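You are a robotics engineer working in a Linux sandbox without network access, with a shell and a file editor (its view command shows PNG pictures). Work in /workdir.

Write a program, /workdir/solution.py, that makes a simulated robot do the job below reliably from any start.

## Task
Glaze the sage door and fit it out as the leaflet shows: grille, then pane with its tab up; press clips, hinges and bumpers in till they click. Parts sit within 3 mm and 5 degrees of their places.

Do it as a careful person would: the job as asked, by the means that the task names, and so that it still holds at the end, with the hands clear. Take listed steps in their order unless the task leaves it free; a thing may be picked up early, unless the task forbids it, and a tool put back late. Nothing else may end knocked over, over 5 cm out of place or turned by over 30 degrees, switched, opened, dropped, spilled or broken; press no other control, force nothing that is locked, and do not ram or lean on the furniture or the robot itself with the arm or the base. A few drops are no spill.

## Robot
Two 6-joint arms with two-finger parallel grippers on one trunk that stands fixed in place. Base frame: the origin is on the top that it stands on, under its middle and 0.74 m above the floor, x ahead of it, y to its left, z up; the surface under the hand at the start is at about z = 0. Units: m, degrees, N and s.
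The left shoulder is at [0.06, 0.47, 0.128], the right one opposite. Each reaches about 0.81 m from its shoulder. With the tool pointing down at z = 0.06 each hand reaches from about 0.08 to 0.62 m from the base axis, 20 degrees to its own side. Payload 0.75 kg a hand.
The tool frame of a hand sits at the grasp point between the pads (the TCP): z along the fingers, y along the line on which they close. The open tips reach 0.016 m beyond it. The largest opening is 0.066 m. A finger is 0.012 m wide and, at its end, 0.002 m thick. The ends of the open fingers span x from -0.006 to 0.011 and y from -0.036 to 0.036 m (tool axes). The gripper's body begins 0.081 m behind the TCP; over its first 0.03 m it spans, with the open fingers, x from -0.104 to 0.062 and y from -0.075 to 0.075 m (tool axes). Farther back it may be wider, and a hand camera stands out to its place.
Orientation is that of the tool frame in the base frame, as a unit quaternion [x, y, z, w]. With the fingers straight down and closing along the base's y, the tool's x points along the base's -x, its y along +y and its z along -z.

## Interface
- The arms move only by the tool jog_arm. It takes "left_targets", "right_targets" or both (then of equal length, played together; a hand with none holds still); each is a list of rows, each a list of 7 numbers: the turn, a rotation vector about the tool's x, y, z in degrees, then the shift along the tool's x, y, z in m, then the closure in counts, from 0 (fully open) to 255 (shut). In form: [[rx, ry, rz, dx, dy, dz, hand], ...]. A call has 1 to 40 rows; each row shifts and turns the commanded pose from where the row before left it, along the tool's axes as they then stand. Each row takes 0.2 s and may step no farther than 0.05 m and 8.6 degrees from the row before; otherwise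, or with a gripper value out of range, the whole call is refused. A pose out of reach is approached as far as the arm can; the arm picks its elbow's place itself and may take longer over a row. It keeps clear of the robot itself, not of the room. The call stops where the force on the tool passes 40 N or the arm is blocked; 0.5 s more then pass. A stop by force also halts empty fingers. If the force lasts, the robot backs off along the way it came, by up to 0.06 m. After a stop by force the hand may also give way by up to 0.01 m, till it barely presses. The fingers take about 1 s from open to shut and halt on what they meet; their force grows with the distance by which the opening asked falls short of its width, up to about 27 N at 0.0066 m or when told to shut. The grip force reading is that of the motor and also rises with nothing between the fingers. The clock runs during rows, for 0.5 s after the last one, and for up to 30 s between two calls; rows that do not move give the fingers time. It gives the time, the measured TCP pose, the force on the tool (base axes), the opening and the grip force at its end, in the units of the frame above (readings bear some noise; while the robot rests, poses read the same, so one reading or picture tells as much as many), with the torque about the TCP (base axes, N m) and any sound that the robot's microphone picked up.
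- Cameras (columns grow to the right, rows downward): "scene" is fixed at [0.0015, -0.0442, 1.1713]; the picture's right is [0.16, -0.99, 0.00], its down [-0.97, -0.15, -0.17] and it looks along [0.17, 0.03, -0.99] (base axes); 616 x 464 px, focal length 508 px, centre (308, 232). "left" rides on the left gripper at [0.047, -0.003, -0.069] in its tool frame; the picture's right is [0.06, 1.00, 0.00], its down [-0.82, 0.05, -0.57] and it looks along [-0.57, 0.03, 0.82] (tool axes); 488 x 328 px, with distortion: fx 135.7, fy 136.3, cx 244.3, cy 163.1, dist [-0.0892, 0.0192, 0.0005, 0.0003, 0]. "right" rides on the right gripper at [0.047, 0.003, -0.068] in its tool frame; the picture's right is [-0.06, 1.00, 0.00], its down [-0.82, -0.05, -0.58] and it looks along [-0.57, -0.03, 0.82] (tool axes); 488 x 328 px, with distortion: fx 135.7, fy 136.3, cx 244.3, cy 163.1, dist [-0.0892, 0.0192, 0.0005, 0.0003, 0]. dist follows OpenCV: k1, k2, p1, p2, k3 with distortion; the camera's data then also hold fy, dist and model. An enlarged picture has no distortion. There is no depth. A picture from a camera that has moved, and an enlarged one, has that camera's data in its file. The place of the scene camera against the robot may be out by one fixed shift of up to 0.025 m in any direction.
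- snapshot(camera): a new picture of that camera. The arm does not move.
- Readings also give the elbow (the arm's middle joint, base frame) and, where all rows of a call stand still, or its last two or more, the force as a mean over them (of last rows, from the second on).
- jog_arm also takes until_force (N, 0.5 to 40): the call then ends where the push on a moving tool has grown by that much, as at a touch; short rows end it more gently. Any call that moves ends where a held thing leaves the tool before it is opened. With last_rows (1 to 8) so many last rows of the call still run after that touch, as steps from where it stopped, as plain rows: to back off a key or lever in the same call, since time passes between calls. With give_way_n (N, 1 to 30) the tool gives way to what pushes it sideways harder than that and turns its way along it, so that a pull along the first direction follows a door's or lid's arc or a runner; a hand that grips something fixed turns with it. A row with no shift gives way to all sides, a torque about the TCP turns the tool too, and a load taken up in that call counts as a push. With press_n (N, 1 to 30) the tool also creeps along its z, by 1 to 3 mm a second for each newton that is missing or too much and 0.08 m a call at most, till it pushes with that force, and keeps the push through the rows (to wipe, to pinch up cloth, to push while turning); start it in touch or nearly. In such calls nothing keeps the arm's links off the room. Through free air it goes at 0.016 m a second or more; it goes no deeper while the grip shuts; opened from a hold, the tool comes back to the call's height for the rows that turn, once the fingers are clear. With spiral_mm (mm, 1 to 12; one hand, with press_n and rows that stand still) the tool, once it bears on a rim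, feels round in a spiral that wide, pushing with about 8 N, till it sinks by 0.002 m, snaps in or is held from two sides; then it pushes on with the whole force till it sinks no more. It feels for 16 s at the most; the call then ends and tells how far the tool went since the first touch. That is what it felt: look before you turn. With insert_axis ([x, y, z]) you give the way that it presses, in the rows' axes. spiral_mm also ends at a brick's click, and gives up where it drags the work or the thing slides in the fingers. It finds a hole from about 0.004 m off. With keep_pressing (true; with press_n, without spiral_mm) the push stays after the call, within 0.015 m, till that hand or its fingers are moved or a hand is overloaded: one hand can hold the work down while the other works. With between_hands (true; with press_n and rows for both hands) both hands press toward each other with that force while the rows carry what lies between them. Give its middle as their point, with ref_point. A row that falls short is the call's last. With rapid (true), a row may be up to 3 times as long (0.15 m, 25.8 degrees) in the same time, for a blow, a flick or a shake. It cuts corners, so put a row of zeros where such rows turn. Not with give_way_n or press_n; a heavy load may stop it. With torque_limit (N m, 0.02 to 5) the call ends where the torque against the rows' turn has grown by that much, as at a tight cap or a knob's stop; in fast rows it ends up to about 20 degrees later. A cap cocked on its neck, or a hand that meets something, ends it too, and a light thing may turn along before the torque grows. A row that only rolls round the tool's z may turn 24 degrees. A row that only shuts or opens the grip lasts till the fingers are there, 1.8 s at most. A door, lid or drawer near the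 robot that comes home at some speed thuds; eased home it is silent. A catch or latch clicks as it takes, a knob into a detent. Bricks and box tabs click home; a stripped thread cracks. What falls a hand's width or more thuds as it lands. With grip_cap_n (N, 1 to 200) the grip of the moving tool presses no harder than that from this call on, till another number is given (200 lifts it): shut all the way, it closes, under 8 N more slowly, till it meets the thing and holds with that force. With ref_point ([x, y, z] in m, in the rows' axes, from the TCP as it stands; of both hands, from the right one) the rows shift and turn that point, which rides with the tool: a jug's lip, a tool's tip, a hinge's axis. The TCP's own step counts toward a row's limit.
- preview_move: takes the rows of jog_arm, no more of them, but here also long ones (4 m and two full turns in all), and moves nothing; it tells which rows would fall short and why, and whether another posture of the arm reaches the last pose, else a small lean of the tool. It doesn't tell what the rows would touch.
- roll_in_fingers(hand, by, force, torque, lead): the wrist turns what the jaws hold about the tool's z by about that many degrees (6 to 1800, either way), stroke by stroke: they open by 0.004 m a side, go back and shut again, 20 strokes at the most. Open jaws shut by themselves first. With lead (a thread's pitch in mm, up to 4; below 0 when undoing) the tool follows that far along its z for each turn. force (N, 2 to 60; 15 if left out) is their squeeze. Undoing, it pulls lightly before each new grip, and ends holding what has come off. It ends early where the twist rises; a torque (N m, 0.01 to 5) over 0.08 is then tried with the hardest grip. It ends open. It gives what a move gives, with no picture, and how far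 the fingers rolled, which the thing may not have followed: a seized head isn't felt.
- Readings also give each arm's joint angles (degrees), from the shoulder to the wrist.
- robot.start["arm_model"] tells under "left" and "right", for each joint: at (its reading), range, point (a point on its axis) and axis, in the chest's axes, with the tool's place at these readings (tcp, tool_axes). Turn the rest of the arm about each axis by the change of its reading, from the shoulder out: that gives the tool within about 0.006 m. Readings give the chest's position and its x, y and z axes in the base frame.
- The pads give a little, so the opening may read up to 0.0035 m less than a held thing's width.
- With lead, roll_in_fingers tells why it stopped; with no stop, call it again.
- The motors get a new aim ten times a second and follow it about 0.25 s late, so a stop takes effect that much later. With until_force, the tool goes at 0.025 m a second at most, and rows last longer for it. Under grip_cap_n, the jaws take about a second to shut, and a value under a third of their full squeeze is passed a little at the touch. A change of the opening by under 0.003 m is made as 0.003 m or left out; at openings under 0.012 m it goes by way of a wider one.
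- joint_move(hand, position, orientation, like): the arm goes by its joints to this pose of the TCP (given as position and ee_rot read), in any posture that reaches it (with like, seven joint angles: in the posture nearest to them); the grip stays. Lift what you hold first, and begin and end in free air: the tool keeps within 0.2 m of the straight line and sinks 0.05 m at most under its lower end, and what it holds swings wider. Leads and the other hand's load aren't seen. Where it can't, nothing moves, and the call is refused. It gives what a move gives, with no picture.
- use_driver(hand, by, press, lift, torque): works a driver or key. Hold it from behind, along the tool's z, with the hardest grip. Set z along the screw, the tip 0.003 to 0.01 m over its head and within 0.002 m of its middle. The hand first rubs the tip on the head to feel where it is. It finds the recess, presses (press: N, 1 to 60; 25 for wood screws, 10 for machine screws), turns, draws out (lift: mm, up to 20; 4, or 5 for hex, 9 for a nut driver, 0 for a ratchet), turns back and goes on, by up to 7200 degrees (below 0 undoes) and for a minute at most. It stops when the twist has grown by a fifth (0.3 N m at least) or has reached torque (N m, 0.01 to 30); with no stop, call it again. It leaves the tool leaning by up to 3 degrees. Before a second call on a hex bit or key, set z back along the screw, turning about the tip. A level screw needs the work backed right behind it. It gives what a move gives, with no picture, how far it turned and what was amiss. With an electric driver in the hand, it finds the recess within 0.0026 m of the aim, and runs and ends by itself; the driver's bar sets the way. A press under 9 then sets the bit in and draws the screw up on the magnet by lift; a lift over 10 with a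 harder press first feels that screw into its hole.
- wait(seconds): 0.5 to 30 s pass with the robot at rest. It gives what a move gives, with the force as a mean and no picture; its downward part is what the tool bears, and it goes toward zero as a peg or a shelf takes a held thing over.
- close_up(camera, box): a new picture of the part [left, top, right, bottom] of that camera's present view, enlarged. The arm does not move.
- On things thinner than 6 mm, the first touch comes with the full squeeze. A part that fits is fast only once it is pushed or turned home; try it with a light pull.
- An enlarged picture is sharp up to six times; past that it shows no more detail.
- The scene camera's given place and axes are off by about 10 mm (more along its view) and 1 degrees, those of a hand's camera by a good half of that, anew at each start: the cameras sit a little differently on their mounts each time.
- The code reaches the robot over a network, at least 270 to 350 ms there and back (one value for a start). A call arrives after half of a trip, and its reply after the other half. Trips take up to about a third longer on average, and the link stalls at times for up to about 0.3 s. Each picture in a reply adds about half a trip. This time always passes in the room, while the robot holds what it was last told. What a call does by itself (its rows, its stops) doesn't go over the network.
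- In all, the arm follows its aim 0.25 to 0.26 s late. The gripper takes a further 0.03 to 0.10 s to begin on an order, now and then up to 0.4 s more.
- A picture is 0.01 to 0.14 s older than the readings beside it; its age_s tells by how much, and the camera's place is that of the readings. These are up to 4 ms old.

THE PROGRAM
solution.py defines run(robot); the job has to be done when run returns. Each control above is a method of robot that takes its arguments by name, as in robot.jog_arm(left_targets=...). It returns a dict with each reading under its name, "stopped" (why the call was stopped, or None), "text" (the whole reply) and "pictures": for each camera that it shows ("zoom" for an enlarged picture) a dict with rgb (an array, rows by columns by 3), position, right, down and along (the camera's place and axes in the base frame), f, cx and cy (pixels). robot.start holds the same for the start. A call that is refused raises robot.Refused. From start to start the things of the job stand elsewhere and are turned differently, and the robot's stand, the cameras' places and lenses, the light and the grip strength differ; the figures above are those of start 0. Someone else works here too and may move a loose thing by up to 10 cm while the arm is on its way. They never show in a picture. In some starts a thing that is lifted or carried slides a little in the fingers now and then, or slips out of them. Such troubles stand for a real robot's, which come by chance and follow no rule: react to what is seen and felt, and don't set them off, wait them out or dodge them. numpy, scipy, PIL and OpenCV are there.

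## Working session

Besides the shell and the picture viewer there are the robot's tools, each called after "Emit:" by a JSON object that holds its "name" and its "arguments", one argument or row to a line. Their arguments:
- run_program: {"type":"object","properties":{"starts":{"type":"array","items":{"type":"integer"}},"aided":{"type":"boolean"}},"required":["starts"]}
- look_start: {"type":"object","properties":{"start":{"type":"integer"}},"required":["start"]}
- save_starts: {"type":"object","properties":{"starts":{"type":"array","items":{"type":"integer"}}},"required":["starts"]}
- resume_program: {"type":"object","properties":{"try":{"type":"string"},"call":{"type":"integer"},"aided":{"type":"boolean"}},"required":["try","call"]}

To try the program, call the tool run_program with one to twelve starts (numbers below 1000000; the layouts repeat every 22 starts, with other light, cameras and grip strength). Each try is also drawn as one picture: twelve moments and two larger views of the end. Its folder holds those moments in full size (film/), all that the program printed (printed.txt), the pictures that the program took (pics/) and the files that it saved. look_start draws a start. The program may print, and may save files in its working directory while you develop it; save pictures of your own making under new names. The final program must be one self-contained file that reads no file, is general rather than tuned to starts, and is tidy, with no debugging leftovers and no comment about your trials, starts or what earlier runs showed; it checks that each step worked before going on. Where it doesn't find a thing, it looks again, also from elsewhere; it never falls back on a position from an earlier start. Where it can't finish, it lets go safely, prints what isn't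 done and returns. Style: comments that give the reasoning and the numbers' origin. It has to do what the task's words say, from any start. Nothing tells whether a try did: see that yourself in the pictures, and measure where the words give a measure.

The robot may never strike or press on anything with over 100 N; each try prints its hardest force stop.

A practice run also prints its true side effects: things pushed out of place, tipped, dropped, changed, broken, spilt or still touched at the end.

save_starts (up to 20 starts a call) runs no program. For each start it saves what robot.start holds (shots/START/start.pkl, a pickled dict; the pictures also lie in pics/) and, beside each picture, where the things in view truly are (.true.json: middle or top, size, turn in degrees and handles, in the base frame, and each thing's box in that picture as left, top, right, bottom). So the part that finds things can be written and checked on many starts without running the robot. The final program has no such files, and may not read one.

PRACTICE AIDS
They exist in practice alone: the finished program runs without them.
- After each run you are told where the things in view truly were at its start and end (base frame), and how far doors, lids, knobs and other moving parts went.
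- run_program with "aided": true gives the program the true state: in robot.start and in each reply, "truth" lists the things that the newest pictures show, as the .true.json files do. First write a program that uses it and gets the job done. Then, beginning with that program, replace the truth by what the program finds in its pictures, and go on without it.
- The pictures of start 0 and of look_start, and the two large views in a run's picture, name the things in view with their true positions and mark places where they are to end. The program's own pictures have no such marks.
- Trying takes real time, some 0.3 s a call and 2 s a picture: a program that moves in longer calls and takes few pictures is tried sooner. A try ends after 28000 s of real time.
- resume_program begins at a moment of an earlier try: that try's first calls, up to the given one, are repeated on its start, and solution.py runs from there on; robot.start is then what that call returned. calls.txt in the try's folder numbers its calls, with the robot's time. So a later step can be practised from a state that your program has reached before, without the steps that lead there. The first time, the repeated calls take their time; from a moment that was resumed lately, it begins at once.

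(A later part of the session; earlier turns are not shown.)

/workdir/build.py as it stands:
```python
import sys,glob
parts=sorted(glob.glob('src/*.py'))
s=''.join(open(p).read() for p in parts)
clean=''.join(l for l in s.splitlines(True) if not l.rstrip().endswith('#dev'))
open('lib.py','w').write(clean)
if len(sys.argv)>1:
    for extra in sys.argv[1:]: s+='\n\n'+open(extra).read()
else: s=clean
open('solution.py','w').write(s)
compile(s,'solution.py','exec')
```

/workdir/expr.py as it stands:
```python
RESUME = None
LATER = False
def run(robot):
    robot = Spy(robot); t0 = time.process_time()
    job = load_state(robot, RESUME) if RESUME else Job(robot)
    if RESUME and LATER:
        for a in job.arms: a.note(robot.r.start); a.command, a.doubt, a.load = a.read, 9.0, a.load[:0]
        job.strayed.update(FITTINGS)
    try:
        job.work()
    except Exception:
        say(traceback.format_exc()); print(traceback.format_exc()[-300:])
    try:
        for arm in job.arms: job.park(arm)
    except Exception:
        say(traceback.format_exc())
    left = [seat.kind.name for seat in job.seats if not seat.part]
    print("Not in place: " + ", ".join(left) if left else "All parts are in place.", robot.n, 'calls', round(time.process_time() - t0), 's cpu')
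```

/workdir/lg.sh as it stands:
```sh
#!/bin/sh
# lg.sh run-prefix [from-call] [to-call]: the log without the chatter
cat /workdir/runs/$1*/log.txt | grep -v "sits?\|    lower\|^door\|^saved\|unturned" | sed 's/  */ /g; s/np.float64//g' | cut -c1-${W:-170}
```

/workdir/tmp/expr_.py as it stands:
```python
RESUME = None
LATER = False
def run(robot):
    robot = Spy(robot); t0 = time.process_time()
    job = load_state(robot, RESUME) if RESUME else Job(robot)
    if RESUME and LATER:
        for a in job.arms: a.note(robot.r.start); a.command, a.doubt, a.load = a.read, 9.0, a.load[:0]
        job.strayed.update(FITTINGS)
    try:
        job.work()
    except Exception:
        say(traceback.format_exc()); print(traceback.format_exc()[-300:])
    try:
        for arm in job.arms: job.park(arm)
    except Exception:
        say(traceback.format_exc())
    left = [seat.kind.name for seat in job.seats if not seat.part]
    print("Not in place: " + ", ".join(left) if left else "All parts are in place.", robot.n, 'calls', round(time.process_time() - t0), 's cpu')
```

Emit:
{"name": "run_program", "arguments": {
  "starts": [209,210,211,212,213,214,215,216,217,218,219,220]
}}

```text
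start 209: the program ran to its end; ended at 1573 s after 674 calls; force stops 0; side effects: none; picture: runs/049_start209/film.png
truly, at the start (base frame, m): glazing grille middle [0.357, 0.423, 0.025], turned 25.0 degrees; acrylic pane middle [0.282, 0.582, 0.036], turned 25.0 degrees; glazing clip middle [0.299, -0.368, 0.009], turned -28.0 degrees; glazing clip middle [0.185, -0.366, 0.009], turned 110.0 degrees; glazing clip middle [0.303, -0.122, 0.013], turned 62.0 degrees; glazing clip middle [0.254, -0.34, 0.018], turned -70.0 degrees; press-in hinge middle [0.031, -0.169, 0.014], turned 40.0 degrees; press-in hinge middle [0.355, -0.244, 0.023], turned 50.0 degrees; stem bumper middle [0.284, 0.133, 0.018], turned -90.0 degrees; stem bumper middle [0.474, -0.383, 0.006], turned -154.0 degrees; sage door middle [0.335, 0.095, 0.04], turned -90.0 degrees; fittings board middle [0.315, -0.24, 0.014], turned -90.0 degrees; leaflet middle [0.636, 0.015, 0.133], turned -94.0 degrees
truly, at the end (base frame, m): glazing grille middle [0.334, 0.095, 0.041], turned 90.0 degrees; acrylic pane middle [0.335, 0.094, 0.06], turned 90.0 degrees; glazing clip middle [0.335, 0.219, 0.05], turned -29.0 degrees; glazing clip middle [0.334, -0.03, 0.05], turned -71.0 degrees; glazing clip middle [0.255, 0.095, 0.05], turned -63.0 degrees; glazing clip middle [0.414, 0.095, 0.05], turned 159.0 degrees; press-in hinge middle [0.455, -0.006, 0.057], turned -90.0 degrees; press-in hinge middle [0.456, 0.194, 0.057], turned -90.0 degrees; stem bumper middle [0.232, 0.243, 0.051], turned 14.0 degrees; stem bumper middle [0.231, -0.053, 0.051], turned -65.0 degrees; glazing rest middle [0.32, 0.503, 0.011], turned -65.0 degrees; fittings board middle [0.315, -0.24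, 0.014], turned -90.0 degrees; sage door middle [0.335, 0.095, 0.04], turned -90.0 degrees
Trying again, as the clip doesn't go into its place.
Trying again, as the hinge doesn't go into its place.
All parts are in place. 674 calls 198 s cpu

start 210: the program ran to its end; ended at 1495 s after 614 calls; force stops 0; side effects: none; picture: runs/049_start210/film.png
truly, at the start (base frame, m): glazing grille middle [0.327, 0.308, 0.025], turned -1.0 degrees; acrylic pane middle [0.331, 0.484, 0.036], turned -1.0 degrees; glazing clip middle [0.361, -0.283, 0.018], turned 2.0 degrees; glazing clip middle [0.273, -0.24, 0.009], turned 54.0 degrees; glazing clip middle [0.221, -0.272, 0.018], turned 174.0 degrees; glazing clip middle [0.11, -0.211, 0.009], turned -5.0 degrees; press-in hinge middle [0.465, -0.287, 0.02], turned -107.0 degrees; press-in hinge middle [0.4, -0.506, 0.017], turned -170.0 degrees; stem bumper middle [0.224, -0.397, 0.015], turned 149.0 degrees; stem bumper middle [0.289, -0.451, 0.015], turned -65.0 degrees; glazing rest middle [0.329, 0.396, 0.011], turned -91.0 degrees; fittings board middle [0.331, -0.365, 0.014], turned -99.0 degrees
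truly, at the end (base frame, m): glazing grille middle [0.285, -0.005, 0.041], turned 90.0 degrees; acrylic pane middle [0.285, -0.006, 0.06], turned -90.0 degrees; glazing clip middle [0.206, -0.006, 0.05], turned 90.0 degrees; glazing clip middle [0.285, 0.119, 0.05], turned -36.0 degrees; glazing clip middle [0.365, -0.006, 0.05], turned 25.0 degrees; glazing clip middle [0.285, -0.13, 0.05], turned 11.0 degrees; press-in hinge middle [0.406, 0.094, 0.057], turned -90.0 degrees; press-in hinge middle [0.406, -0.106, 0.057], turned -90.0 degrees; stem bumper middle [0.182, -0.154, 0.051], turned -148.0 degrees; stem bumper middle [0.182, 0.142, 0.051], turned 5.0 degrees; glazing rest middle [0.329, 0.396, 0.011], turned -91.0 degrees; fittings board middle [0.337, -0.367, 0.014], turned -99.0 degrees
Trying again, as the clip isn't where it was.
Trying again, as something keeps the fingers from the clip.
Trying again, as the bumper isn't in the fingers as it was.
Trying again, as something keeps the fingers from the bumper.
Trying again, as the bumper isn't where it was.
Trying again, as something keeps the fingers from the bumper.
Trying again, as something keeps the fingers from the bumper.
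All parts are in place. 614 calls 276 s cpu

start 211: the program ran to its end; ended at 1142 s after 529 calls; force stops 0; side effects: none; picture: runs/049_start211/film.png
truly, at the start (base frame, m): glazing grille middle [0.362, 0.356, 0.025], turned -3.0 degrees; acrylic pane middle [0.373, 0.532, 0.036], turned -3.0 degrees; glazing clip middle [0.152, -0.261, 0.009], turned 143.0 degrees; glazing clip middle [0.137, -0.078, 0.009], turned 180.0 degrees; glazing clip middle [0.154, -0.196, 0.009], turned 47.0 degrees; glazing clip middle [0.493, -0.333, 0.009], turned 87.0 degrees; press-in hinge middle [0.423, -0.252, 0.027], turned 61.0 degrees; press-in hinge middle [0.318, -0.387, 0.023], turned 46.0 degrees; stem bumper middle [0.107, -0.017, 0.006], turned -37.0 degrees; stem bumper middle [0.266, -0.231, 0.007], turned 44.0 degrees; sage door middle [0.335, 0.045, 0.04], turned -90.0 degrees; fittings board middle [0.345, -0.341, 0.014], turned -70.0 degrees; leaflet middle [0.633, 0.038, 0.133], turned -92.0 degrees; glazing rest middle [0.367, 0.444, 0.011], turned -93.0 degrees
truly, at the end (base frame, m): glazing grille middle [0.336, 0.046, 0.041], turned 90.0 degrees; acrylic pane middle [0.337, 0.045, 0.06], turned 90.0 degrees; glazing clip middle [0.256, 0.046, 0.05], turned 68.0 degrees; glazing clip middle [0.336, 0.17, 0.05], turned 149.0 degrees; glazing clip middle [0.415, 0.046, 0.05], turned -59.0 degrees; glazing clip middle [0.336, -0.079, 0.05], turned 87.0 degrees; press-in hinge middle [0.457, -0.054, 0.057], turned -90.0 degrees; press-in hinge middle [0.457, 0.146, 0.057], turned -90.0 degrees; stem bumper middle [0.233, -0.102, 0.051], turned -105.0 degrees; stem bumper middle [0.233, 0.194, 0.051], turned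 167.0 degrees; glazing rest middle [0.367, 0.444, 0.011], turned -93.0 degrees; fittings board middle [0.345, -0.341, 0.014], turned -70.0 degrees
All parts are in place. 529 calls 85 s cpu

start 212: the program ran to its end; ended at 1206 s after 538 calls; force stops 0; side effects: none; picture: runs/049_start212/film.png
truly, at the start (base frame, m): glazing grille middle [0.392, 0.359, 0.025], turned 5.0 degrees; acrylic pane middle [0.378, 0.534, 0.036], turned 5.0 degrees; glazing clip middle [0.239, -0.191, 0.009], turned 53.0 degrees; glazing clip middle [0.451, -0.198, 0.012], turned -161.0 degrees; glazing clip middle [0.364, -0.403, 0.018], turned -58.0 degrees; glazing clip middle [0.353, -0.321, 0.018], turned 125.0 degrees; press-in hinge middle [0.159, -0.07, 0.014], turned 6.0 degrees; press-in hinge middle [0.049, -0.313, 0.014], turned -100.0 degrees; stem bumper middle [0.077, -0.157, 0.006], turned 152.0 degrees; stem bumper middle [0.389, -0.326, 0.015], turned 71.0 degrees; sage door middle [0.335, 0.045, 0.04], turned -90.0 degrees; fittings board middle [0.344, -0.315, 0.014], turned -97.0 degrees; leaflet middle [0.642, -0.058, 0.133], turned -82.0 degrees
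truly, at the end (base frame, m): glazing grille middle [0.333, 0.046, 0.041], turned 90.0 degrees; acrylic pane middle [0.335, 0.044, 0.06], turned 90.0 degrees; glazing clip middle [0.334, 0.169, 0.05], turned 5.0 degrees; glazing clip middle [0.255, 0.045, 0.05], turned 3.0 degrees; glazing clip middle [0.334, -0.08, 0.05], turned -58.0 degrees; glazing clip middle [0.414, 0.045, 0.05], turned 20.0 degrees; press-in hinge middle [0.455, 0.145, 0.057], turned -90.0 degrees; press-in hinge middle [0.455, -0.055, 0.057], turned -90.0 degrees; stem bumper middle [0.231, -0.103, 0.051], turned 49.0 degrees; stem bumper middle [0.231, 0.193, 0.051], turned -91.0 degrees; glazing rest middle [0.385, 0.447, 0.011], turned -85.0 degrees; fittings board middle [0.346, -0.315, 0.014], turned -97.0 degrees
All parts are in place. 538 calls 106 s cpu

start 213: the program ran to its end; ended at 1491 s after 606 calls; force stops 0; side effects: none; picture: runs/049_start213/film.png
truly, at the start (base frame, m): glazing grille middle [0.367, 0.416, 0.025], turned 1.0 degrees; acrylic pane middle [0.363, 0.592, 0.036], turned 1.0 degrees; glazing clip middle [0.336, -0.34, 0.018], turned -63.0 degrees; glazing clip middle [0.122, -0.123, 0.009], turned 53.0 degrees; glazing clip middle [0.142, 0.065, 0.009], turned -174.0 degrees; glazing clip middle [0.206, -0.404, 0.009], turned -71.0 degrees; press-in hinge middle [0.434, -0.407, 0.016], turned 146.0 degrees; press-in hinge middle [0.114, -0.23, 0.014], turned -35.0 degrees; stem bumper middle [0.108, -0.011, 0.006], turned -102.0 degrees; stem bumper middle [0.356, -0.202, 0.015], turned 134.0 degrees; sage door middle [0.335, 0.095, 0.04], turned -90.0 degrees; fittings board middle [0.391, -0.27, 0.014], turned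 -96.0 degrees; leaflet middle [0.609, 0.079, 0.133], turned -93.0 degrees
truly, at the end (base frame, m): glazing grille middle [0.334, 0.096, 0.041], turned 90.0 degrees; acrylic pane middle [0.335, 0.096, 0.06], turned 90.0 degrees; glazing clip middle [0.414, 0.096, 0.05], turned 163.0 degrees; glazing clip middle [0.334, 0.22, 0.05], turned -97.0 degrees; glazing clip middle [0.255, 0.095, 0.05], turned 99.0 degrees; glazing clip middle [0.335, -0.029, 0.05], turned 125.0 degrees; press-in hinge middle [0.455, 0.196, 0.057], turned -89.0 degrees; press-in hinge middle [0.456, -0.004, 0.057], turned -90.0 degrees; stem bumper middle [0.232, -0.053, 0.051], turned -46.0 degrees; stem bumper middle [0.231, 0.243, 0.051], turned -67.0 degrees; glazing rest middle [0.365, 0.504, 0.011], turned -89.0 degrees; fittings board middle [0.391, -0.27, 0.014], turned -96.0 degrees; sage door middle [0.335, 0.096, 0.04], turned -90.0 degrees
Trying again, as the grille didn't come up with the hand.
Trying again, as the hinge didn't come up with the hand.
Trying again, as the left arm stopped on its way (the held thing left the tool).
All parts are in place. 606 calls 256 s cpu

start 214: the program ran to its end; ended at 1161 s after 504 calls; force stops 0; side effects: none; picture: runs/049_start214/film.png
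truly, at the start (base frame, m): glazing grille middle [0.431, 0.416, 0.025], turned 7.0 degrees; acrylic pane middle [0.408, 0.59, 0.036], turned 7.0 degrees; glazing clip middle [0.138, 0.009, 0.009], turned 99.0 degrees; glazing clip middle [0.362, -0.146, 0.009], turned -3.0 degrees; glazing clip middle [0.139, 0.048, 0.009], turned -94.0 degrees; glazing clip middle [0.439, -0.123, 0.009], turned 74.0 degrees; press-in hinge middle [0.194, -0.267, 0.015], turned 128.0 degrees; press-in hinge middle [0.481, -0.299, 0.023], turned 168.0 degrees; stem bumper middle [0.423, -0.349, 0.015], turned -157.0 degrees; stem bumper middle [0.319, 0.046, 0.018], turned -29.0 degrees; sage door middle [0.335, 0.095, 0.04], turned -90.0 degrees; fittings board middle [0.354, -0.262, 0.014], turned -80.0 degrees; leaflet middle [0.653, 0.089, 0.133], turned -90.0 degrees
truly, at the end (base frame, m): glazing grille middle [0.336, 0.095, 0.041], turned 90.0 degrees; acrylic pane middle [0.335, 0.094, 0.06], turned 90.0 degrees; glazing clip middle [0.336, 0.219, 0.05], turned 84.0 degrees; glazing clip middle [0.335, -0.03, 0.05], turned -3.0 degrees; glazing clip middle [0.415, 0.095, 0.05], turned -79.0 degrees; glazing clip middle [0.256, 0.095, 0.05], turned -137.0 degrees; press-in hinge middle [0.457, -0.005, 0.057], turned -90.0 degrees; press-in hinge middle [0.457, 0.195, 0.057], turned -90.0 degrees; stem bumper middle [0.232, -0.053, 0.051], turned -83.0 degrees; stem bumper middle [0.233, 0.243, 0.051], turned 2.0 degrees; glazing rest middle [0.42, 0.503, 0.011], turned -83.0 degrees; fittings board middle [0.354, -0.262, 0.014], turned -80.0 degrees; sage door middle [0.336, 0.095, 0.04], turned -90.0 degrees
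All parts are in place. 504 calls 131 s cpu

start 215: the program ran to its end; ended at 1341 s after 562 calls; force stops 0; side effects: none; picture: runs/049_start215/film.png
truly, at the start (base frame, m): glazing grille middle [0.309, 0.411, 0.025], turned 5.0 degrees; acrylic pane middle [0.295, 0.586, 0.036], turned 5.0 degrees; glazing clip middle [0.137, 0.133, 0.009], turned 97.0 degrees; glazing clip middle [0.405, -0.164, 0.018], turned -130.0 degrees; glazing clip middle [0.212, -0.363, 0.009], turned 180.0 degrees; glazing clip middle [0.388, -0.26, 0.018], turned -160.0 degrees; press-in hinge middle [0.148, -0.25, 0.014], turned 108.0 degrees; press-in hinge middle [0.52, -0.293, 0.022], turned 54.0 degrees; stem bumper middle [0.152, -0.022, 0.006], turned -92.0 degrees; sage door middle [0.335, 0.095, 0.04], turned -90.0 degrees; fittings board middle [0.391, -0.236, 0.014], turned -91.0 degrees; leaflet middle [0.634, 0.12, 0.133], turned -85.0 degrees
truly, at the end (base frame, m): glazing grille middle [0.335, 0.095, 0.041], turned 90.0 degrees; acrylic pane middle [0.335, 0.095, 0.06], turned 90.0 degrees; glazing clip middle [0.256, 0.095, 0.05], turned -137.0 degrees; glazing clip middle [0.335, 0.22, 0.05], turned -130.0 degrees; glazing clip middle [0.336, -0.029, 0.05], turned 1.0 degrees; glazing clip middle [0.415, 0.096, 0.05], turned 50.0 degrees; press-in hinge middle [0.456, 0.196, 0.057], turned -90.0 degrees; press-in hinge middle [0.456, -0.004, 0.057], turned -90.0 degrees; stem bumper middle [0.233, -0.053, 0.051], turned -50.0 degrees; glazing rest middle [0.302, 0.499, 0.011], turned -85.0 degrees; fittings board middle [0.391, -0.236, 0.014], turned -91.0 degrees; sage door middle [0.335, 0.095, 0.04], turned -90.0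 degrees
All parts are in place. 562 calls 217 s cpu

start 216: the program ran to its end; ended at 1729 s after 709 calls; force stops 0; side effects: none; picture: runs/049_start216/film.png
truly, at the start (base frame, m): glazing grille middle [0.401, 0.476, 0.025], turned -8.0 degrees; acrylic pane middle [0.425, 0.65, 0.036], turned -8.0 degrees; glazing clip middle [0.296, -0.299, 0.018], turned 178.0 degrees; glazing clip middle [0.293, -0.26, 0.018], turned 172.0 degrees; glazing clip middle [0.465, -0.094, 0.009], turned 142.0 degrees; glazing clip middle [0.304, -0.347, 0.009], turned 43.0 degrees; press-in hinge middle [0.276, -0.103, 0.023], turned 86.0 degrees; press-in hinge middle [0.38, -0.223, 0.023], turned -174.0 degrees; stem bumper middle [0.3, -0.195, 0.015], turned -103.0 degrees; sage door middle [0.335, 0.145, 0.04], turned -90.0 degrees; fittings board middle [0.31, -0.195, 0.014], turned -89.0 degrees; leaflet middle [0.648, 0.107, 0.133], turned -88.0 degrees
truly, at the end (base frame, m): glazing grille middle [0.335, 0.144, 0.041], turned 90.0 degrees; acrylic pane middle [0.336, 0.145, 0.06], turned -90.0 degrees; glazing clip middle [0.415, 0.145, 0.05], turned 88.0 degrees; glazing clip middle [0.335, 0.269, 0.05], turned 81.0 degrees; glazing clip middle [0.256, 0.144, 0.05], turned -42.0 degrees; glazing clip middle [0.335, 0.02, 0.05], turned -62.0 degrees; press-in hinge middle [0.456, 0.045, 0.057], turned -90.0 degrees; press-in hinge middle [0.456, 0.245, 0.057], turned -90.0 degrees; stem bumper middle [0.232, -0.004, 0.051], turned -117.0 degrees; stem bumper middle [0.232, 0.292, 0.051], turned 63.0 degrees; glazing rest middle [0.413, 0.563, 0.011], turned -98.0 degrees; fittings board middle [0.31, -0.195, 0.014],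 turned -89.0 degrees; sage door middle [0.335, 0.145, 0.04], turned -90.0 degrees
Trying again, as the clip doesn't go into its place.
All parts are in place. 709 calls 282 s cpu

start 217: the program ran to its end; ended at 2461 s after 1008 calls; force stops 0; side effects: none; picture: runs/049_start217/film.png
truly, at the start (base frame, m): glazing grille middle [0.309, 0.349, 0.025], turned -4.0 degrees; acrylic pane middle [0.32, 0.525, 0.036], turned -4.0 degrees; glazing clip middle [0.107, -0.218, 0.009], turned 46.0 degrees; glazing clip middle [0.419, -0.352, 0.009], turned 102.0 degrees; glazing clip middle [0.183, -0.21, 0.017], turned 148.0 degrees; glazing clip middle [0.104, -0.157, 0.009], turned 166.0 degrees; press-in hinge middle [0.271, -0.474, 0.014], turned 131.0 degrees; press-in hinge middle [0.388, -0.188, 0.016], turned 93.0 degrees; stem bumper middle [0.22, -0.043, 0.018], turned -164.0 degrees; sage door middle [0.285, 0.045, 0.04], turned -90.0 degrees; fittings board middle [0.265, -0.29, 0.014], turned -90.0 degrees; leaflet middle [0.596, -0.064, 0.133], turned -89.0 degrees; glazing rest middle [0.315, 0.437, 0.011], turned -94.0 degrees
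truly, at the end (base frame, m): glazing grille middle [0.283, 0.047, 0.041], turned 90.0 degrees; acrylic pane middle [0.285, 0.045, 0.06], turned 90.0 degrees; glazing clip middle [0.285, -0.079, 0.05], turned 62.0 degrees; glazing clip middle [0.364, 0.046, 0.05], turned -5.0 degrees; glazing clip middle [0.284, 0.17, 0.05], turned -136.0 degrees; glazing clip middle [0.205, 0.046, 0.05], turned 109.0 degrees; press-in hinge middle [0.406, -0.054, 0.057], turned -90.0 degrees; press-in hinge middle [0.405, 0.146, 0.057], turned -90.0 degrees; stem bumper middle [0.29, 0.088, 0.056], turned -167.0 degrees; glazing rest middle [0.315, 0.437, 0.011], turned -94.0 degrees; fittings board middle [0.265, -0.29, 0.014], turned -90.0 degrees
Trying again, as the fingers closed to 12 mm on the bumper.
Trying again, as the clip isn't where it was.
Trying again, as the clip isn't in the fingers as it was.
Trying again, as the clip isn't in the fingers as it was.
Trying again, as the clip isn't in the fingers as it was.
Trying again, as the clip isn't in the fingers as it was.
Trying again, as the clip isn't in the fingers as it was.
Trying again, as the clip isn't in the fingers as it was.
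Trying again, as the clip isn't in the fingers as it was.
Trying again, as the clip isn't in the fingers as it was.
Trying again, as the clip isn't in the fingers as it was.
Trying again, as the clip isn't in the fingers as it was.
Trying again, as the clip isn't in the fingers as it was.
  step(*arguments)
    ~~~~^^^^^^^^^^^^
  File "solution.py", line 2197, in advance
    self.find([kind], self.lost)
    ~~~~~~~~~^^^^^^^^^^^^^^^^^^^
  File "solution.py", line 1676, in find
    raise DeadEnd(f"a {kind.name} is nowhere to be seen")
<run_path>.DeadEnd: a bumper is nowhere to be seen

Not in place: bumper, bumper 1008 calls 213 s cpu

start 218: the program ran to its end; ended at 1289 s after 559 calls; force stops 0; side effects: none; picture: runs/049_start218/film.png
truly, at the start (base frame, m): glazing grille middle [0.364, 0.23, 0.025], turned -4.0 degrees; acrylic pane middle [0.376, 0.406, 0.036], turned -4.0 degrees; glazing clip middle [0.469, -0.417, 0.009], turned -41.0 degrees; glazing clip middle [0.423, -0.316, 0.009], turned -5.0 degrees; glazing clip middle [0.151, -0.583, 0.009], turned 84.0 degrees; glazing clip middle [0.455, -0.469, 0.009], turned 0.0 degrees; press-in hinge middle [0.052, -0.171, 0.014], turned 97.0 degrees; press-in hinge middle [0.3, -0.467, 0.023], turned 144.0 degrees; stem bumper middle [0.228, -0.592, 0.006], turned 79.0 degrees; stem bumper middle [0.341, -0.203, 0.018], turned 125.0 degrees; fittings board middle [0.315, -0.44, 0.014], turned -90.0 degrees; glazing rest middle [0.37, 0.318, 0.011], turned -94.0 degrees; sage door middle [0.335, -0.105, 0.04], turned -90.0 degrees
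truly, at the end (base frame, m): glazing grille middle [0.336, -0.105, 0.041], turned 90.0 degrees; acrylic pane middle [0.335, -0.105, 0.06], turned 90.0 degrees; glazing clip middle [0.415, -0.105, 0.05], turned -39.0 degrees; glazing clip middle [0.256, -0.105, 0.05], turned -122.0 degrees; glazing clip middle [0.335, -0.23, 0.05], turned 130.0 degrees; glazing clip middle [0.335, 0.019, 0.05], turned -105.0 degrees; press-in hinge middle [0.456, -0.205, 0.057], turned -90.0 degrees; press-in hinge middle [0.456, -0.005, 0.057], turned -90.0 degrees; stem bumper middle [0.232, -0.253, 0.051], turned -51.0 degrees; fittings board middle [0.315, -0.44, 0.014], turned -90.0 degrees; glazing rest middle [0.37, 0.318, 0.011], turned -94.0 degrees; sage door middle [0.335, -0.105, 0.04], turned -90.0 degrees
Trying again, as the right arm stopped on its way (the held thing left the tool).
All parts are in place. 559 calls 221 s cpu

start 219: the program ran to its end; ended at 1412 s after 593 calls; force stops 0; side effects: none; picture: runs/049_start219/film.png
truly, at the start (base frame, m): glazing grille middle [0.342, 0.421, 0.025], turned 6.0 degrees; acrylic pane middle [0.322, 0.596, 0.036], turned 6.0 degrees; glazing clip middle [0.405, -0.258, 0.018], turned 47.0 degrees; glazing clip middle [0.132, -0.086, 0.009], turned 87.0 degrees; glazing clip middle [0.138, -0.135, 0.009], turned -141.0 degrees; glazing clip middle [0.172, -0.329, 0.009], turned 74.0 degrees; press-in hinge middle [0.379, -0.117, 0.015], turned 89.0 degrees; press-in hinge middle [0.287, -0.37, 0.014], turned 106.0 degrees; stem bumper middle [0.169, -0.168, 0.008], turned 178.0 degrees; stem bumper middle [0.229, -0.284, 0.015], turned -109.0 degrees; sage door middle [0.335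, 0.095, 0.04], turned -90.0 degrees; fittings board middle [0.315, -0.24, 0.014], turned -90.0 degrees; leaflet middle [0.619, -0.035, 0.133], turned -95.0 degrees; glazing rest middle [0.332, 0.508, 0.011], turned -84.0 degrees
truly, at the end (base frame, m): glazing grille middle [0.334, 0.096, 0.041], turned 90.0 degrees; acrylic pane middle [0.335, 0.095, 0.06], turned 90.0 degrees; glazing clip middle [0.414, 0.096, 0.05], turned -147.0 degrees; glazing clip middle [0.255, 0.095, 0.05], turned -131.0 degrees; glazing clip middle [0.334, 0.22, 0.05], turned 52.0 degrees; glazing clip middle [0.334, -0.029, 0.05], turned -90.0 degrees; press-in hinge middle [0.455, 0.196, 0.057], turned -90.0 degrees; press-in hinge middle [0.455, -0.004, 0.057], turned -90.0 degrees; stem bumper middle [0.231, -0.053, 0.051], turned -111.0 degrees; stem bumper middle [0.231, 0.243, 0.051], turned 40.0 degrees; glazing rest middle [0.332, 0.508, 0.011], turned -84.0 degrees; fittings board middle [0.315, -0.241, 0.014], turned -90.0 degrees; sage door middle [0.334, 0.095, 0.04], turned -90.0 degrees
All parts are in place. 593 calls 187 s cpu

start 220: the program ran to its end; ended at 1139 s after 497 calls; force stops 0; side effects: none; picture: runs/049_start220/film.png
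truly, at the start (base frame, m): glazing grille middle [0.427, 0.325, 0.025], turned -13.0 degrees; acrylic pane middle [0.468, 0.496, 0.036], turned -13.0 degrees; glazing clip middle [0.406, -0.212, 0.009], turned -149.0 degrees; glazing clip middle [0.358, -0.326, 0.018], turned 125.0 degrees; glazing clip middle [0.144, -0.337, 0.009], turned -29.0 degrees; glazing clip middle [0.276, -0.511, 0.009], turned -132.0 degrees; press-in hinge middle [0.118, -0.236, 0.014], turned -55.0 degrees; press-in hinge middle [0.293, -0.413, 0.023], turned -46.0 degrees; stem bumper middle [0.254, -0.235, 0.015], turned 174.0 degrees; sage door middle [0.335, -0.005, 0.04], turned -90.0 degrees; fittings board middle [0.321, -0.334, 0.014], turned -90.0 degrees; leaflet middle [0.635, -0.132, 0.133], turned -83.0 degrees; glazing rest middle [0.448, 0.41, 0.011], turned -103.0 degrees
truly, at the end (base frame, m): glazing grille middle [0.334, -0.005, 0.041], turned 90.0 degrees; acrylic pane middle [0.335, -0.005, 0.06], turned -90.0 degrees; glazing clip middle [0.334, 0.12, 0.05], turned -165.0 degrees; glazing clip middle [0.414, -0.004, 0.05], turned -25.0 degrees; glazing clip middle [0.255, -0.005, 0.05], turned -179.0 degrees; glazing clip middle [0.335, -0.129, 0.05], turned -116.0 degrees; press-in hinge middle [0.456, -0.104, 0.057], turned -90.0 degrees; press-in hinge middle [0.455, 0.096, 0.057], turned -90.0 degrees; stem bumper middle [0.232, -0.153, 0.051], turned -137.0 degrees; stem bumper middle [0.231, 0.143, 0.051], turned -49.0 degrees; glazing rest middle [0.448, 0.41, 0.011], turned -103.0 degrees; fittings board middle [0.321, -0.334, 0.014], turned -90.0 degrees
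All parts are in place. 497 calls 128 s cpu
```

```bash
cd /workdir && ls && W=170 ./lg.sh 049_start217 | grep "LEG\|TROUBLE\|examined\|gripped\|in hand" | tail -80
```

```text
build.py
data
dev.py
exp1.py
exp2.py
exp3.py
exp4.py
exp5.py
exp6.py
exp7.py
exp_bend.py
exp_cal.py
exph.py
expr.py
lg.sh
lib.py
mk.sh
mont.py
pics
runs
shots
show.py
solution.py
src
start0
stress.py
stress2.py
stress3.py
tmp
vw.py
TROUBLE 369 the clip isn't in the fingers as it was
 examined clip [((0.64), (0.49)), ((0.51), (0.56))] [ 50.7 -89.4 1.5 0.7 2.3 6.6]
LEG clip right 378 costs 2.684 0.766 [ 50.9 -89.4 1.5 150. 0. 0. ] tilts [35, 35] w 0.024 to [202.6 45.1 50. 120. 0. 0. ] True
 gripped 387 22.200 [ 0.08 0.67 -0.33 -0.06 0.14 0.15]
 in hand 389 0.340 0.545 [ 3.08 -0.39 -1.84 0.34 -2.18 0. ] w 22.200
TROUBLE 389 the clip isn't in the fingers as it was
 examined clip [((0.63), (0.53)), ((0.53), (0.64))] [ 50.4 -87.9 1.5 154.6 2.4 1.7]
LEG clip right 398 costs 2.708 0.766 [ 50.6 -87.9 1.5 150. 0. 0. ] tilts [35, 35] w 0.024 to [202.6 45.1 50. 120. 0. 0. ] True
 gripped 407 22.200 [ 0.05 -1.72 -0.68 0.08 0.07 -0.13]
 in hand 409 0.338 0.545 [ 3.27 -0.26 -1.66 0.45 -2.26 0. ] w 22.200
TROUBLE 409 the clip isn't in the fingers as it was
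 examined clip [((0.64), (0.54)), ((0.53), (0.62))] [ 49.3 -87.1 1.3 151.2 2.5 2.7]
LEG clip right 418 costs 2.749 0.766 [ 49.5 -87.1 1.3 150. 0. 0. ] tilts [35, 35] w 0.024 to [202.6 45.1 50. 120. 0. 0. ] True
 gripped 430 22.200 [ 0.29 -1.08 1.1 0.09 -0.03 -0.01]
 in hand 432 0.281 0.500 [ 3.53 -0.22 -1.67 0.07 -2.13 0. ] w 22.200
TROUBLE 432 the clip isn't in the fingers as it was
 examined clip [((0.64), (0.51)), ((0.52), (0.53))] [ 49.1 -87.2 1.5 152.2 2.4 -2.9]
LEG clip right 441 costs 2.755 0.766 [ 49.3 -87.2 1.5 150. 0. 0. ] tilts [35, 35] w 0.024 to [202.6 45.1 50. 120. 0. 0. ] True
 gripped 450 22.200 [ 0.72 -0.12 -0.36 -0.02 0. 0.02]
 in hand 452 0.314 0.509 [ 3.28 -0.26 -1.65 -0.05 -2.49 -0. ] w 22.200
TROUBLE 452 the clip isn't in the fingers as it was
 examined clip [((0.64), (0.54)), ((0.54), (0.63))] [ 47.6 -87.7 1.4 6.8 2.5 1. ]
LEG clip right 461 costs 2.533 1.000 [ 47.8 -87.7 1.4 150. 0. 0. ] tilts [40, 40] w 0.024 to [202.6 45.1 50. 120. 0. 0. ] True
 gripped 470 22.200 [ 0.51 -0.3 -0.22 0.11 0.03 -0.25]
 in hand 472 0.271 0.533 [ 3.04 -0.28 -1.4 0.78 -1.37 -0. ] w 22.200
TROUBLE 472 the clip isn't in the fingers as it was
 examined clip [((0.64), (0.52)), ((0.52), (0.62))] [ 46.4 -87.1 1.4 3.8 2.3 1.4]
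LEG clip right 482 costs 2.580 1.000 [ 46.6 -87.1 1.4 150. 0. 0. ] tilts [40, 40] w 0.024 to [202.6 45.1 50. 120. 0. 0. ] True
 gripped 492 22.200 [ 0.21 -0.34 0.01 0.04 0.06 -0.11]
 in hand 494 0.224 0.443 [ 3.33 -0.3 -1.94 0.91 -1.2 0. ] w 22.200
TROUBLE 494 the clip isn't in the fingers as it was
 examined clip [((0.64), (0.52)), ((0.52), (0.55))] [ 46.6 -86.4 1.6 152.3 2.3 -0. ]
LEG clip right 504 costs 2.581 1.000 [ 46.8 -86.4 1.6 150. 0. 0. ] tilts [40, 40] w 0.024 to [202.6 45.1 50. 120. 0. 0. ] True
 gripped 513 22.200 [-0.2 0.62 -0.34 -0.04 0.25 0.27]
 in hand 515 0.242 0.450 [ 3.05 -0.44 -1.51 0.07 -1.4 0. ] w 22.200
TROUBLE 515 the clip isn't in the fingers as it was
 examined clip [((0.65), (0.53)), ((0.52), (0.63))] [ 45.8 -86.1 1.6 0.5 2.5 8.8]
LEG clip right 524 costs 2.772 0.766 [ 46. -86.1 1.6 165. 0. 0. ] tilts [35, 35] w 0.024 to [202.6 45.1 50. 120. 0. 0. ] True
 gripped 533 22.200 [ 0.39 -0.75 -0.07 -0.07 -0.09 0.09]
 in hand 535 0.328 0.585 [-1.74 -0.17 3.41 -0.93 -9.04 -0.1 ] w 22.200
 in hand 538 0.175 0.475 [ 0.21 0.02 1.44 0.77 0.87 -0. ] w 22.200
 in hand 550 0.161 0.525 [ 0.39 0.19 1.74 -0.41 -0.59 -0.03] w 22.200
TROUBLE 550 the clip isn't in the fingers as it was
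 examined clip [((0.63), (0.52)), ((0.53), (0.63))] [ 44.8 -84.6 1.5 4.4 2.3 5.4]
LEG clip right 561 costs 2.659 3.891 [ 45. -84.6 1.5 150. 0. 0. ] tilts [40, 40] w 0.024 to [202.6 45.1 50. 165. 0. 0. ] True
 gripped 570 22.200 [ 0.5 0.11 -0.87 -0.08 0.25 0.17]
 in hand 572 0.287 0.541 [ 3.25 -0.4 -1.39 0.23 -1.34 -0. ] w 22.200
TROUBLE 572 the clip isn't in the fingers as it was
 examined clip [((0.56), (0.51)), ((0.52), (0.55))] [ 44.6 -84. 1.6 8.4 1.5 -22.4]
LEG clip right 582 costs 2.673 3.891 [ 44.7 -84. 1.6 150. 0. 0. ] tilts [40, 40] w 0.024 to [202.6 45.1 50. 165. 0. 0. ] True
 gripped 591 22.200 [ 0.44 0.38 -0.25 -0.07 0.15 0.29]
 in hand 593 0.264 0.500 [ 2.78 -0.27 -0.97 0.66 -1.31 -0. ] w 22.200
TROUBLE 593 the clip isn't in the fingers as it was
 examined clip [((0.56), (0.56)), ((0.57), (0.53))] [ 42.6 -83.5 8.7 -176.6 179.4 177.9]
LEG clip right 602 costs 2.750 1.381 [ 42.5 -83.5 8.7 -30. 180. 0. ] tilts [40, 47] w 0.024 to [317.2 -30.9 61.2 90.1 93. 90.1] False
 gripped 611 22.200 [ 0.41 -1.13 0.27 -0.08 0.09 -0.06]
 in hand 613 0.435 0.750 [-1.32 -0.01 0.47 -0.06 -0.17 -0. ] w 22.200
 in hand 615 0.458 0.750 [-0.46 -0.02 0.02 0.2 -0.23 0. ] w 22.200
 examined clip [((0.69), (0.54)), ((0.55), (0.69))] [316.8 -29.9 60.8 75.6 93.9 90.2]
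LEG clip left 623 costs 1.156 1.567 [316.8 -29.9 60.8 -89.8 93. 90.2] tilts [43, 50] w 0.024 to [ 202.6 45.1 50. -150. 0. 0. ] True
 gripped 635 22.200 [-1.25 -0.63 1.22 0.17 -0.34 0.2 ]
 in hand 637 0.463 0.696 [-0.25 0.26 0.22 -0.59 1.63 -0. ] w 22.200
 in hand 640 0.482 0.824 [ 0.68 0.17 -0.15 0.17 -0.69 0.01] w 22.200
LEG hinge right 656 costs 0.069 0.022 [ 408.9 -185.9 15.2 -177. 11.5 -162.5] tilts [5, 6] w 0.016 to [333.9 -47.4 65.3 135.1 21. 135.1] False
 gripped 666 17.000 [ 0.63 1.51 0.54 -0.24 -0.1 -0.22]
 in hand 668 0.739 0.739 [-0.42 -0.02 -0.06 0.43 -0.42 0.19] w 17.000
 in hand 670 0.638 0.638 [ 0.08 0.15 -0.25 0. 0.21 0.23] w 17.000
 examined hinge [(0.73, 0.72), (0.75, 0.73)] [335.6 -47. 65.8 135.9 20.3 132.9]
LEG hinge left 679 costs 0.178 0.016 [335.6 -47. 65.8 135.9 20.3 132.9] tilts [15, 5] w 0.016 to [379.4 145.4 50. 0.1 0. 0. ] True
 gripped 691 17.000 [-0.55 0.51 0.19 0.15 -0.29 -0.09]
 in hand 693 0.581 0.581 [-0.01 0.22 0.64 -0.14 0.75 -0.4 ] w 17.000
 in hand 695 0.604 0.604 [-0.41 -0.03 -1.13 0.1 2.24 0.11] w 17.000
LEG hinge right 715 costs 0.380 0.600 [ 287.1 -457.4 16.4 -138.7 21.1 -138.8] tilts [9, 30] w 0.016 to [379.7 -54.6 50. 0.1 0. 0. ] True
 gripped 725 17.000 [ 0.19 -1.28 -0.15 0.22 0.21 -0.05]
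 in hand 727 0.584 0.584 [-0.25 0.2 -0.28 0.32 -0.51 0. ] w 17.000
 in hand 729 0.612 0.612 [-0.04 -0.16 0.39 0.15 -0.02 -0.1 ] w 17.000
LEG bumper left 748 costs 0.106 0.106 [ 184.5 117.6 56.1 -177. 92. -177. ] tilts [13, 13] w 0.013 to [316.4 120.7 55.6 45.1 92. 45.1] False
 gripped 758 11.500 [ 0.53 -0.05 1.06 -0.16 -0.31 0.24]
 in hand 760 0.660 0.745 [ 1.17 -0.05 0.49 -1.36 -0.33 -0.07] w 11.500
 in hand 762 0.734 0.745 [-0.06 0.11 0.32 -1.43 0.1 0. ] w 11.500
```

```bash
cd /workdir && cat lg.sh && cat mk.sh && ls tries 2>/dev/null | tail -30; wc -l src/*
```

```text
#!/bin/sh
# lg.sh run-prefix [from-call] [to-call]: the log without the chatter
cat /workdir/runs/$1*/log.txt | grep -v "sits?\|    lower\|^door\|^saved\|unturned" | sed 's/  */ /g; s/np.float64//g' | cut -c1-${W:-170}
#!/bin/sh
# mk.sh [state.pkl]: development build, optionally resuming from a saved state
cd /workdir
if [ -n "$1" ]; then sed "s#^RESUME = None#RESUME = '/workdir/$1'#" expr.py > tmp/expr_.py; else cp expr.py tmp/expr_.py; fi
python3 build.py dev.py tmp/expr_.py
   134 src/a_geometry.py
   149 src/b_fit.py
   106 src/c_door.py
   104 src/ca_shapes.py
   178 src/cb_find.py
    67 src/d_room.py
   369 src/e_arm.py
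    84 src/f_calibration.py
   153 src/g_cell.py
   153 src/h_parts.py
   179 src/i_stock.py
   170 src/j_plan.py
   260 src/k_hands.py
   146 src/l_job.py
  2252 total
```

```bash
cd /workdir && W=170 ./lg.sh 049_start217 | grep "LEG\|TROUBLE\|examined\|gripped\|in hand" | head -50; ls runs/049_start217*/ | head -50; cat runs/049_start217*/printed.txt
```

```text
 examined pane [(1.0, 0.98), (0.98, 1.0)] [ 317.2 525.2 25. -3.7 0.6 -138.6]
 examined grille [(0.8, 0.86), (0.86, 0.8)] [ 305.6 349.7 29.5 -3.6 0.2 -126.8]
 examined hinge [(0.76, 0.66), (0.67, 0.81)] [ 408.9 -185.9 15.2 -177. 11.5 -162.5]
 examined clip [((0.92), (0.83)), ((0.84), (0.9))] [ 417. -351.1 8.7 -0.6 2.1 -137.7]
 examined clip [((0.81), (0.73)), ((0.72), (0.74))] [ 180.1 -209.8 16.7 20.9 42. 22.1]
 examined hinge [(0.74, 0.78), (0.78, 0.73)] [ 287.1 -457.4 16.4 -138.7 21.1 -138.8]
 examined clip [((0.77), (0.78)), ((0.8), (0.78))] [ 104.4 -218.2 8.4 -3.4 1.2 -51.2]
 examined clip [((0.82), (0.72)), ((0.74), (0.79))] [ 101.2 -157.1 8.4 3.7 1.8 -38.3]
 examined bumper [((0.71), (0.73)), ((0.73), (0.67))] [ 91.7 127.4 7. 5.1 92.1 112.9]
 examined bumper [((0.8), (0.84)), ((0.82), (0.79))] [ 217.7 -41.8 17.1 20.7 92.1 -164.1]
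LEG bumper right 145 costs 7.224 4.490 [ 217.7 -41.8 17.1 -164.1 92. -164.1] tilts [28, 28] w 0.004 to [ 186.1 -49.9 56.6 -179.9 92. -179.9] False
 gripped 158 11.500 [ 0.55 0.68 0.02 -0.29 -0.23 -0.1 ]
TROUBLE 158 the fingers closed to 12 mm on the bumper
 examined bumper [((0.78), (0.79)), ((0.78), (0.77))] [ 220.7 -41.1 18. -28. 92. -164.4]
LEG bumper left 164 costs 13.978 3.331 [ 220.7 -41.1 18. 113.1 92. -164.4] tilts [27, 23] w 0 to [ 185.8 120.1 56.6 -179.9 92. -179.9] False
 gripped 174 3.000 [-0.63 0.1 -0.73 0.02 0.03 0.25]
 examined bumper [((0.69), (0.77)), ((0.79), (0.67))] [ 184.5 117.6 56.1 29.3 91.7 -177. ]
LEG grille left 185 costs 0.000 0.000 [ 305.6 349.7 29.5 -3.6 0.2 -126.8] tilts [0, 0] w 0.014 to [282.1 45.2 45. 90.1 0. 0. ] True
 gripped 198 12.900 [-0.52 -0.8 -0.29 0.18 0.32 0. ]
 in hand 200 0.936 0.936 [ 0.02 -0.29 -0.33 0.2 0.01 -0.02] w 12.900
 in hand 202 0.925 0.925 [ 0.26 0.43 -0.3 0.11 0.07 0.08] w 12.900
 examined grille [(0.85, 0.84), (0.84, 0.85)] [280. 47.1 45.1 90.1 0. 56.1]
LEG pane left 214 costs 0.002 0.000 [ 317.2 525.2 25. -3.7 0.6 -138.6] tilts [1, 0] w 0.002 to [282.1 45.2 49. 90.1 0. 0. ] True
 gripped 223 1.100 [1.15 0.27 0.18 0.18 0.05 0.07]
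 in hand 225 0.955 0.955 [-0.65 0.05 0.15 0. 0.08 0.15] w 1.100
 in hand 227 0.928 0.928 [ 0.01 0.09 0.1 -0.21 0.25 -0.03] w 1.100
 examined pane [(0.99, 0.98), (0.98, 0.99)] [281.7 45.5 49.3 90.1 0.6 117.6]
LEG clip right 239 costs 0.063 0.249 [ 416.8 -351.2 8.7 0. 0. 0. ] tilts [10, 10] w 0.024 to [ 361.6 45.3 50. -105. 0. 0. ] True
 gripped 249 22.200 [-0.76 1.57 -0.53 0.08 -0.11 0.21]
 in hand 251 0.742 0.909 [ 0.09 -0.1 0.22 -3.43 -2.57 0. ] w 22.200
 in hand 253 0.366 0.864 [-0.47 -0.18 -0.75 1.45 8.97 -0.23] w 22.200
LEG clip right 280 costs 0.001 2.644 [ 180.1 -209.8 16.6 22.1 41. 22.1] tilts [1, 40] w 0.024 to [281.9 169.7 50. 90. 0. 0. ] True
 gripped 290 22.200 [-0.17 0.32 0.42 0.05 -0.19 0.05]
 in hand 292 0.580 0.820 [-0.1 -0. 0.22 -0.74 -0. -0. ] w 22.200
 in hand 294 0.416 0.806 [ 0.33 -0.02 0.8 -0.63 0.22 0.03] w 22.200
LEG clip right 313 costs 0.318 0.250 [ 104.5 -218.3 8.4 -15. 0. 0. ] tilts [20, 20] w 0.024 to [282.3 -79.3 50. 0. 0. 0. ] True
 gripped 323 22.200 [-0.79 0.21 -0.3 -0.19 -0.11 -0.33]
 in hand 325 0.638 0.725 [ 0.86 -0.05 0.03 -1.16 0.46 -0. ] w 22.200
 in hand 327 0.643 0.800 [ 0.63 0.28 0.27 -0.23 -6.06 -0.01] w 22.200
LEG clip right 346 costs 0.562 0.562 [ 101.3 -157.2 8.4 -30. 0. 0. ] tilts [30, 30] w 0.024 to [202.6 45.1 50. -45. 0. 0. ] True
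TROUBLE 348 the clip isn't where it was
 examined clip [((0.64), (0.52)), ((0.53), (0.63))] [ 50.8 -89.5 1.6 10.1 2.2 3.5]
LEG clip right 358 costs 2.680 0.766 [ 51. -89.4 1.6 150. 0. 0. ] tilts [35, 35] w 0.024 to [202.6 45.1 50. 120. 0. 0. ] True
 gripped 367 22.200 [-0.05 -0.84 0.92 0.12 0.1 0.35]
 in hand 369 0.289 0.509 [ 3.37 -0.23 -1.66 -0.33 -1.76 0. ] w 22.200
TROUBLE 369 the clip isn't in the fingers as it was
 examined clip [((0.64), (0.49)), ((0.51), (0.56))] [ 50.7 -89.4 1.5 0.7 2.3 6.6]
LEG clip right 378 costs 2.684 0.766 [ 50.9 -89.4 1.5 150. 0. 0. ] tilts [35, 35] w 0.024 to [202.6 45.1 50. 120. 0. 0. ] True
 gripped 387 22.200 [ 0.08 0.67 -0.33 -0.06 0.14 0.15]
 in hand 389 0.340 0.545 [ 3.08 -0.39 -1.84 0.34 -2.18 0. ] w 22.200
calls.txt
film
film.png
log.txt
mycalls.txt
pics
printed.txt
solution.py
state185.pkl
state214.pkl
state239.pkl
state280.pkl
state313.pkl
state346.pkl
state55.pkl
state656.pkl
state715.pkl
state748.pkl
v055_leaflet.pkl
v058_scan.pkl
v060_pane_ex.pkl
v062_pane_ex.pkl
v064_grille_ex.pkl
v066_grille_ex.pkl
v069_scan.pkl
v071_hinge_ex.pkl
v073_hinge_ex.pkl
v075_clip_ex.pkl
v077_clip_ex.pkl
v079_clip_ex.pkl
v081_clip_ex.pkl
v083_scan.pkl
v085_scan.pkl
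v087_scan.pkl
v089_hinge_ex.pkl
v091_hinge_ex.pkl
v093_scan.pkl
v095_scan.pkl
v097_clip_ex.pkl
v099_clip_ex.pkl
v1001_scan.pkl
v1004_scan.pkl
v1006_scan.pkl
v101_clip_ex.pkl
v103_clip_ex.pkl
v105_scan.pkl
v107_scan.pkl
v109_scan.pkl
v111_scan.pkl
v113_scan.pkl
Trying again, as the fingers closed to 12 mm on the bumper.
Trying again, as the clip isn't where it was.
Trying again, as the clip isn't in the fingers as it was.
Trying again, as the clip isn't in the fingers as it was.
Trying again, as the clip isn't in the fingers as it was.
Trying again, as the clip isn't in the fingers as it was.
Trying again, as the clip isn't in the fingers as it was.
Trying again, as the clip isn't in the fingers as it was.
Trying again, as the clip isn't in the fingers as it was.
Trying again, as the clip isn't in the fingers as it was.
Trying again, as the clip isn't in the fingers as it was.
Trying again, as the clip isn't in the fingers as it was.
Trying again, as the clip isn't in the fingers as it was.
  step(*arguments)
    ~~~~^^^^^^^^^^^^
  File "solution.py", line 2197, in advance
    self.find([kind], self.lost)
    ~~~~~~~~~^^^^^^^^^^^^^^^^^^^
  File "solution.py", line 1676, in find
    raise DeadEnd(f"a {kind.name} is nowhere to be seen")
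<run_path>.DeadEnd: a bumper is nowhere to be seen

Not in place: bumper, bumper 1008 calls 213 s cpu
```

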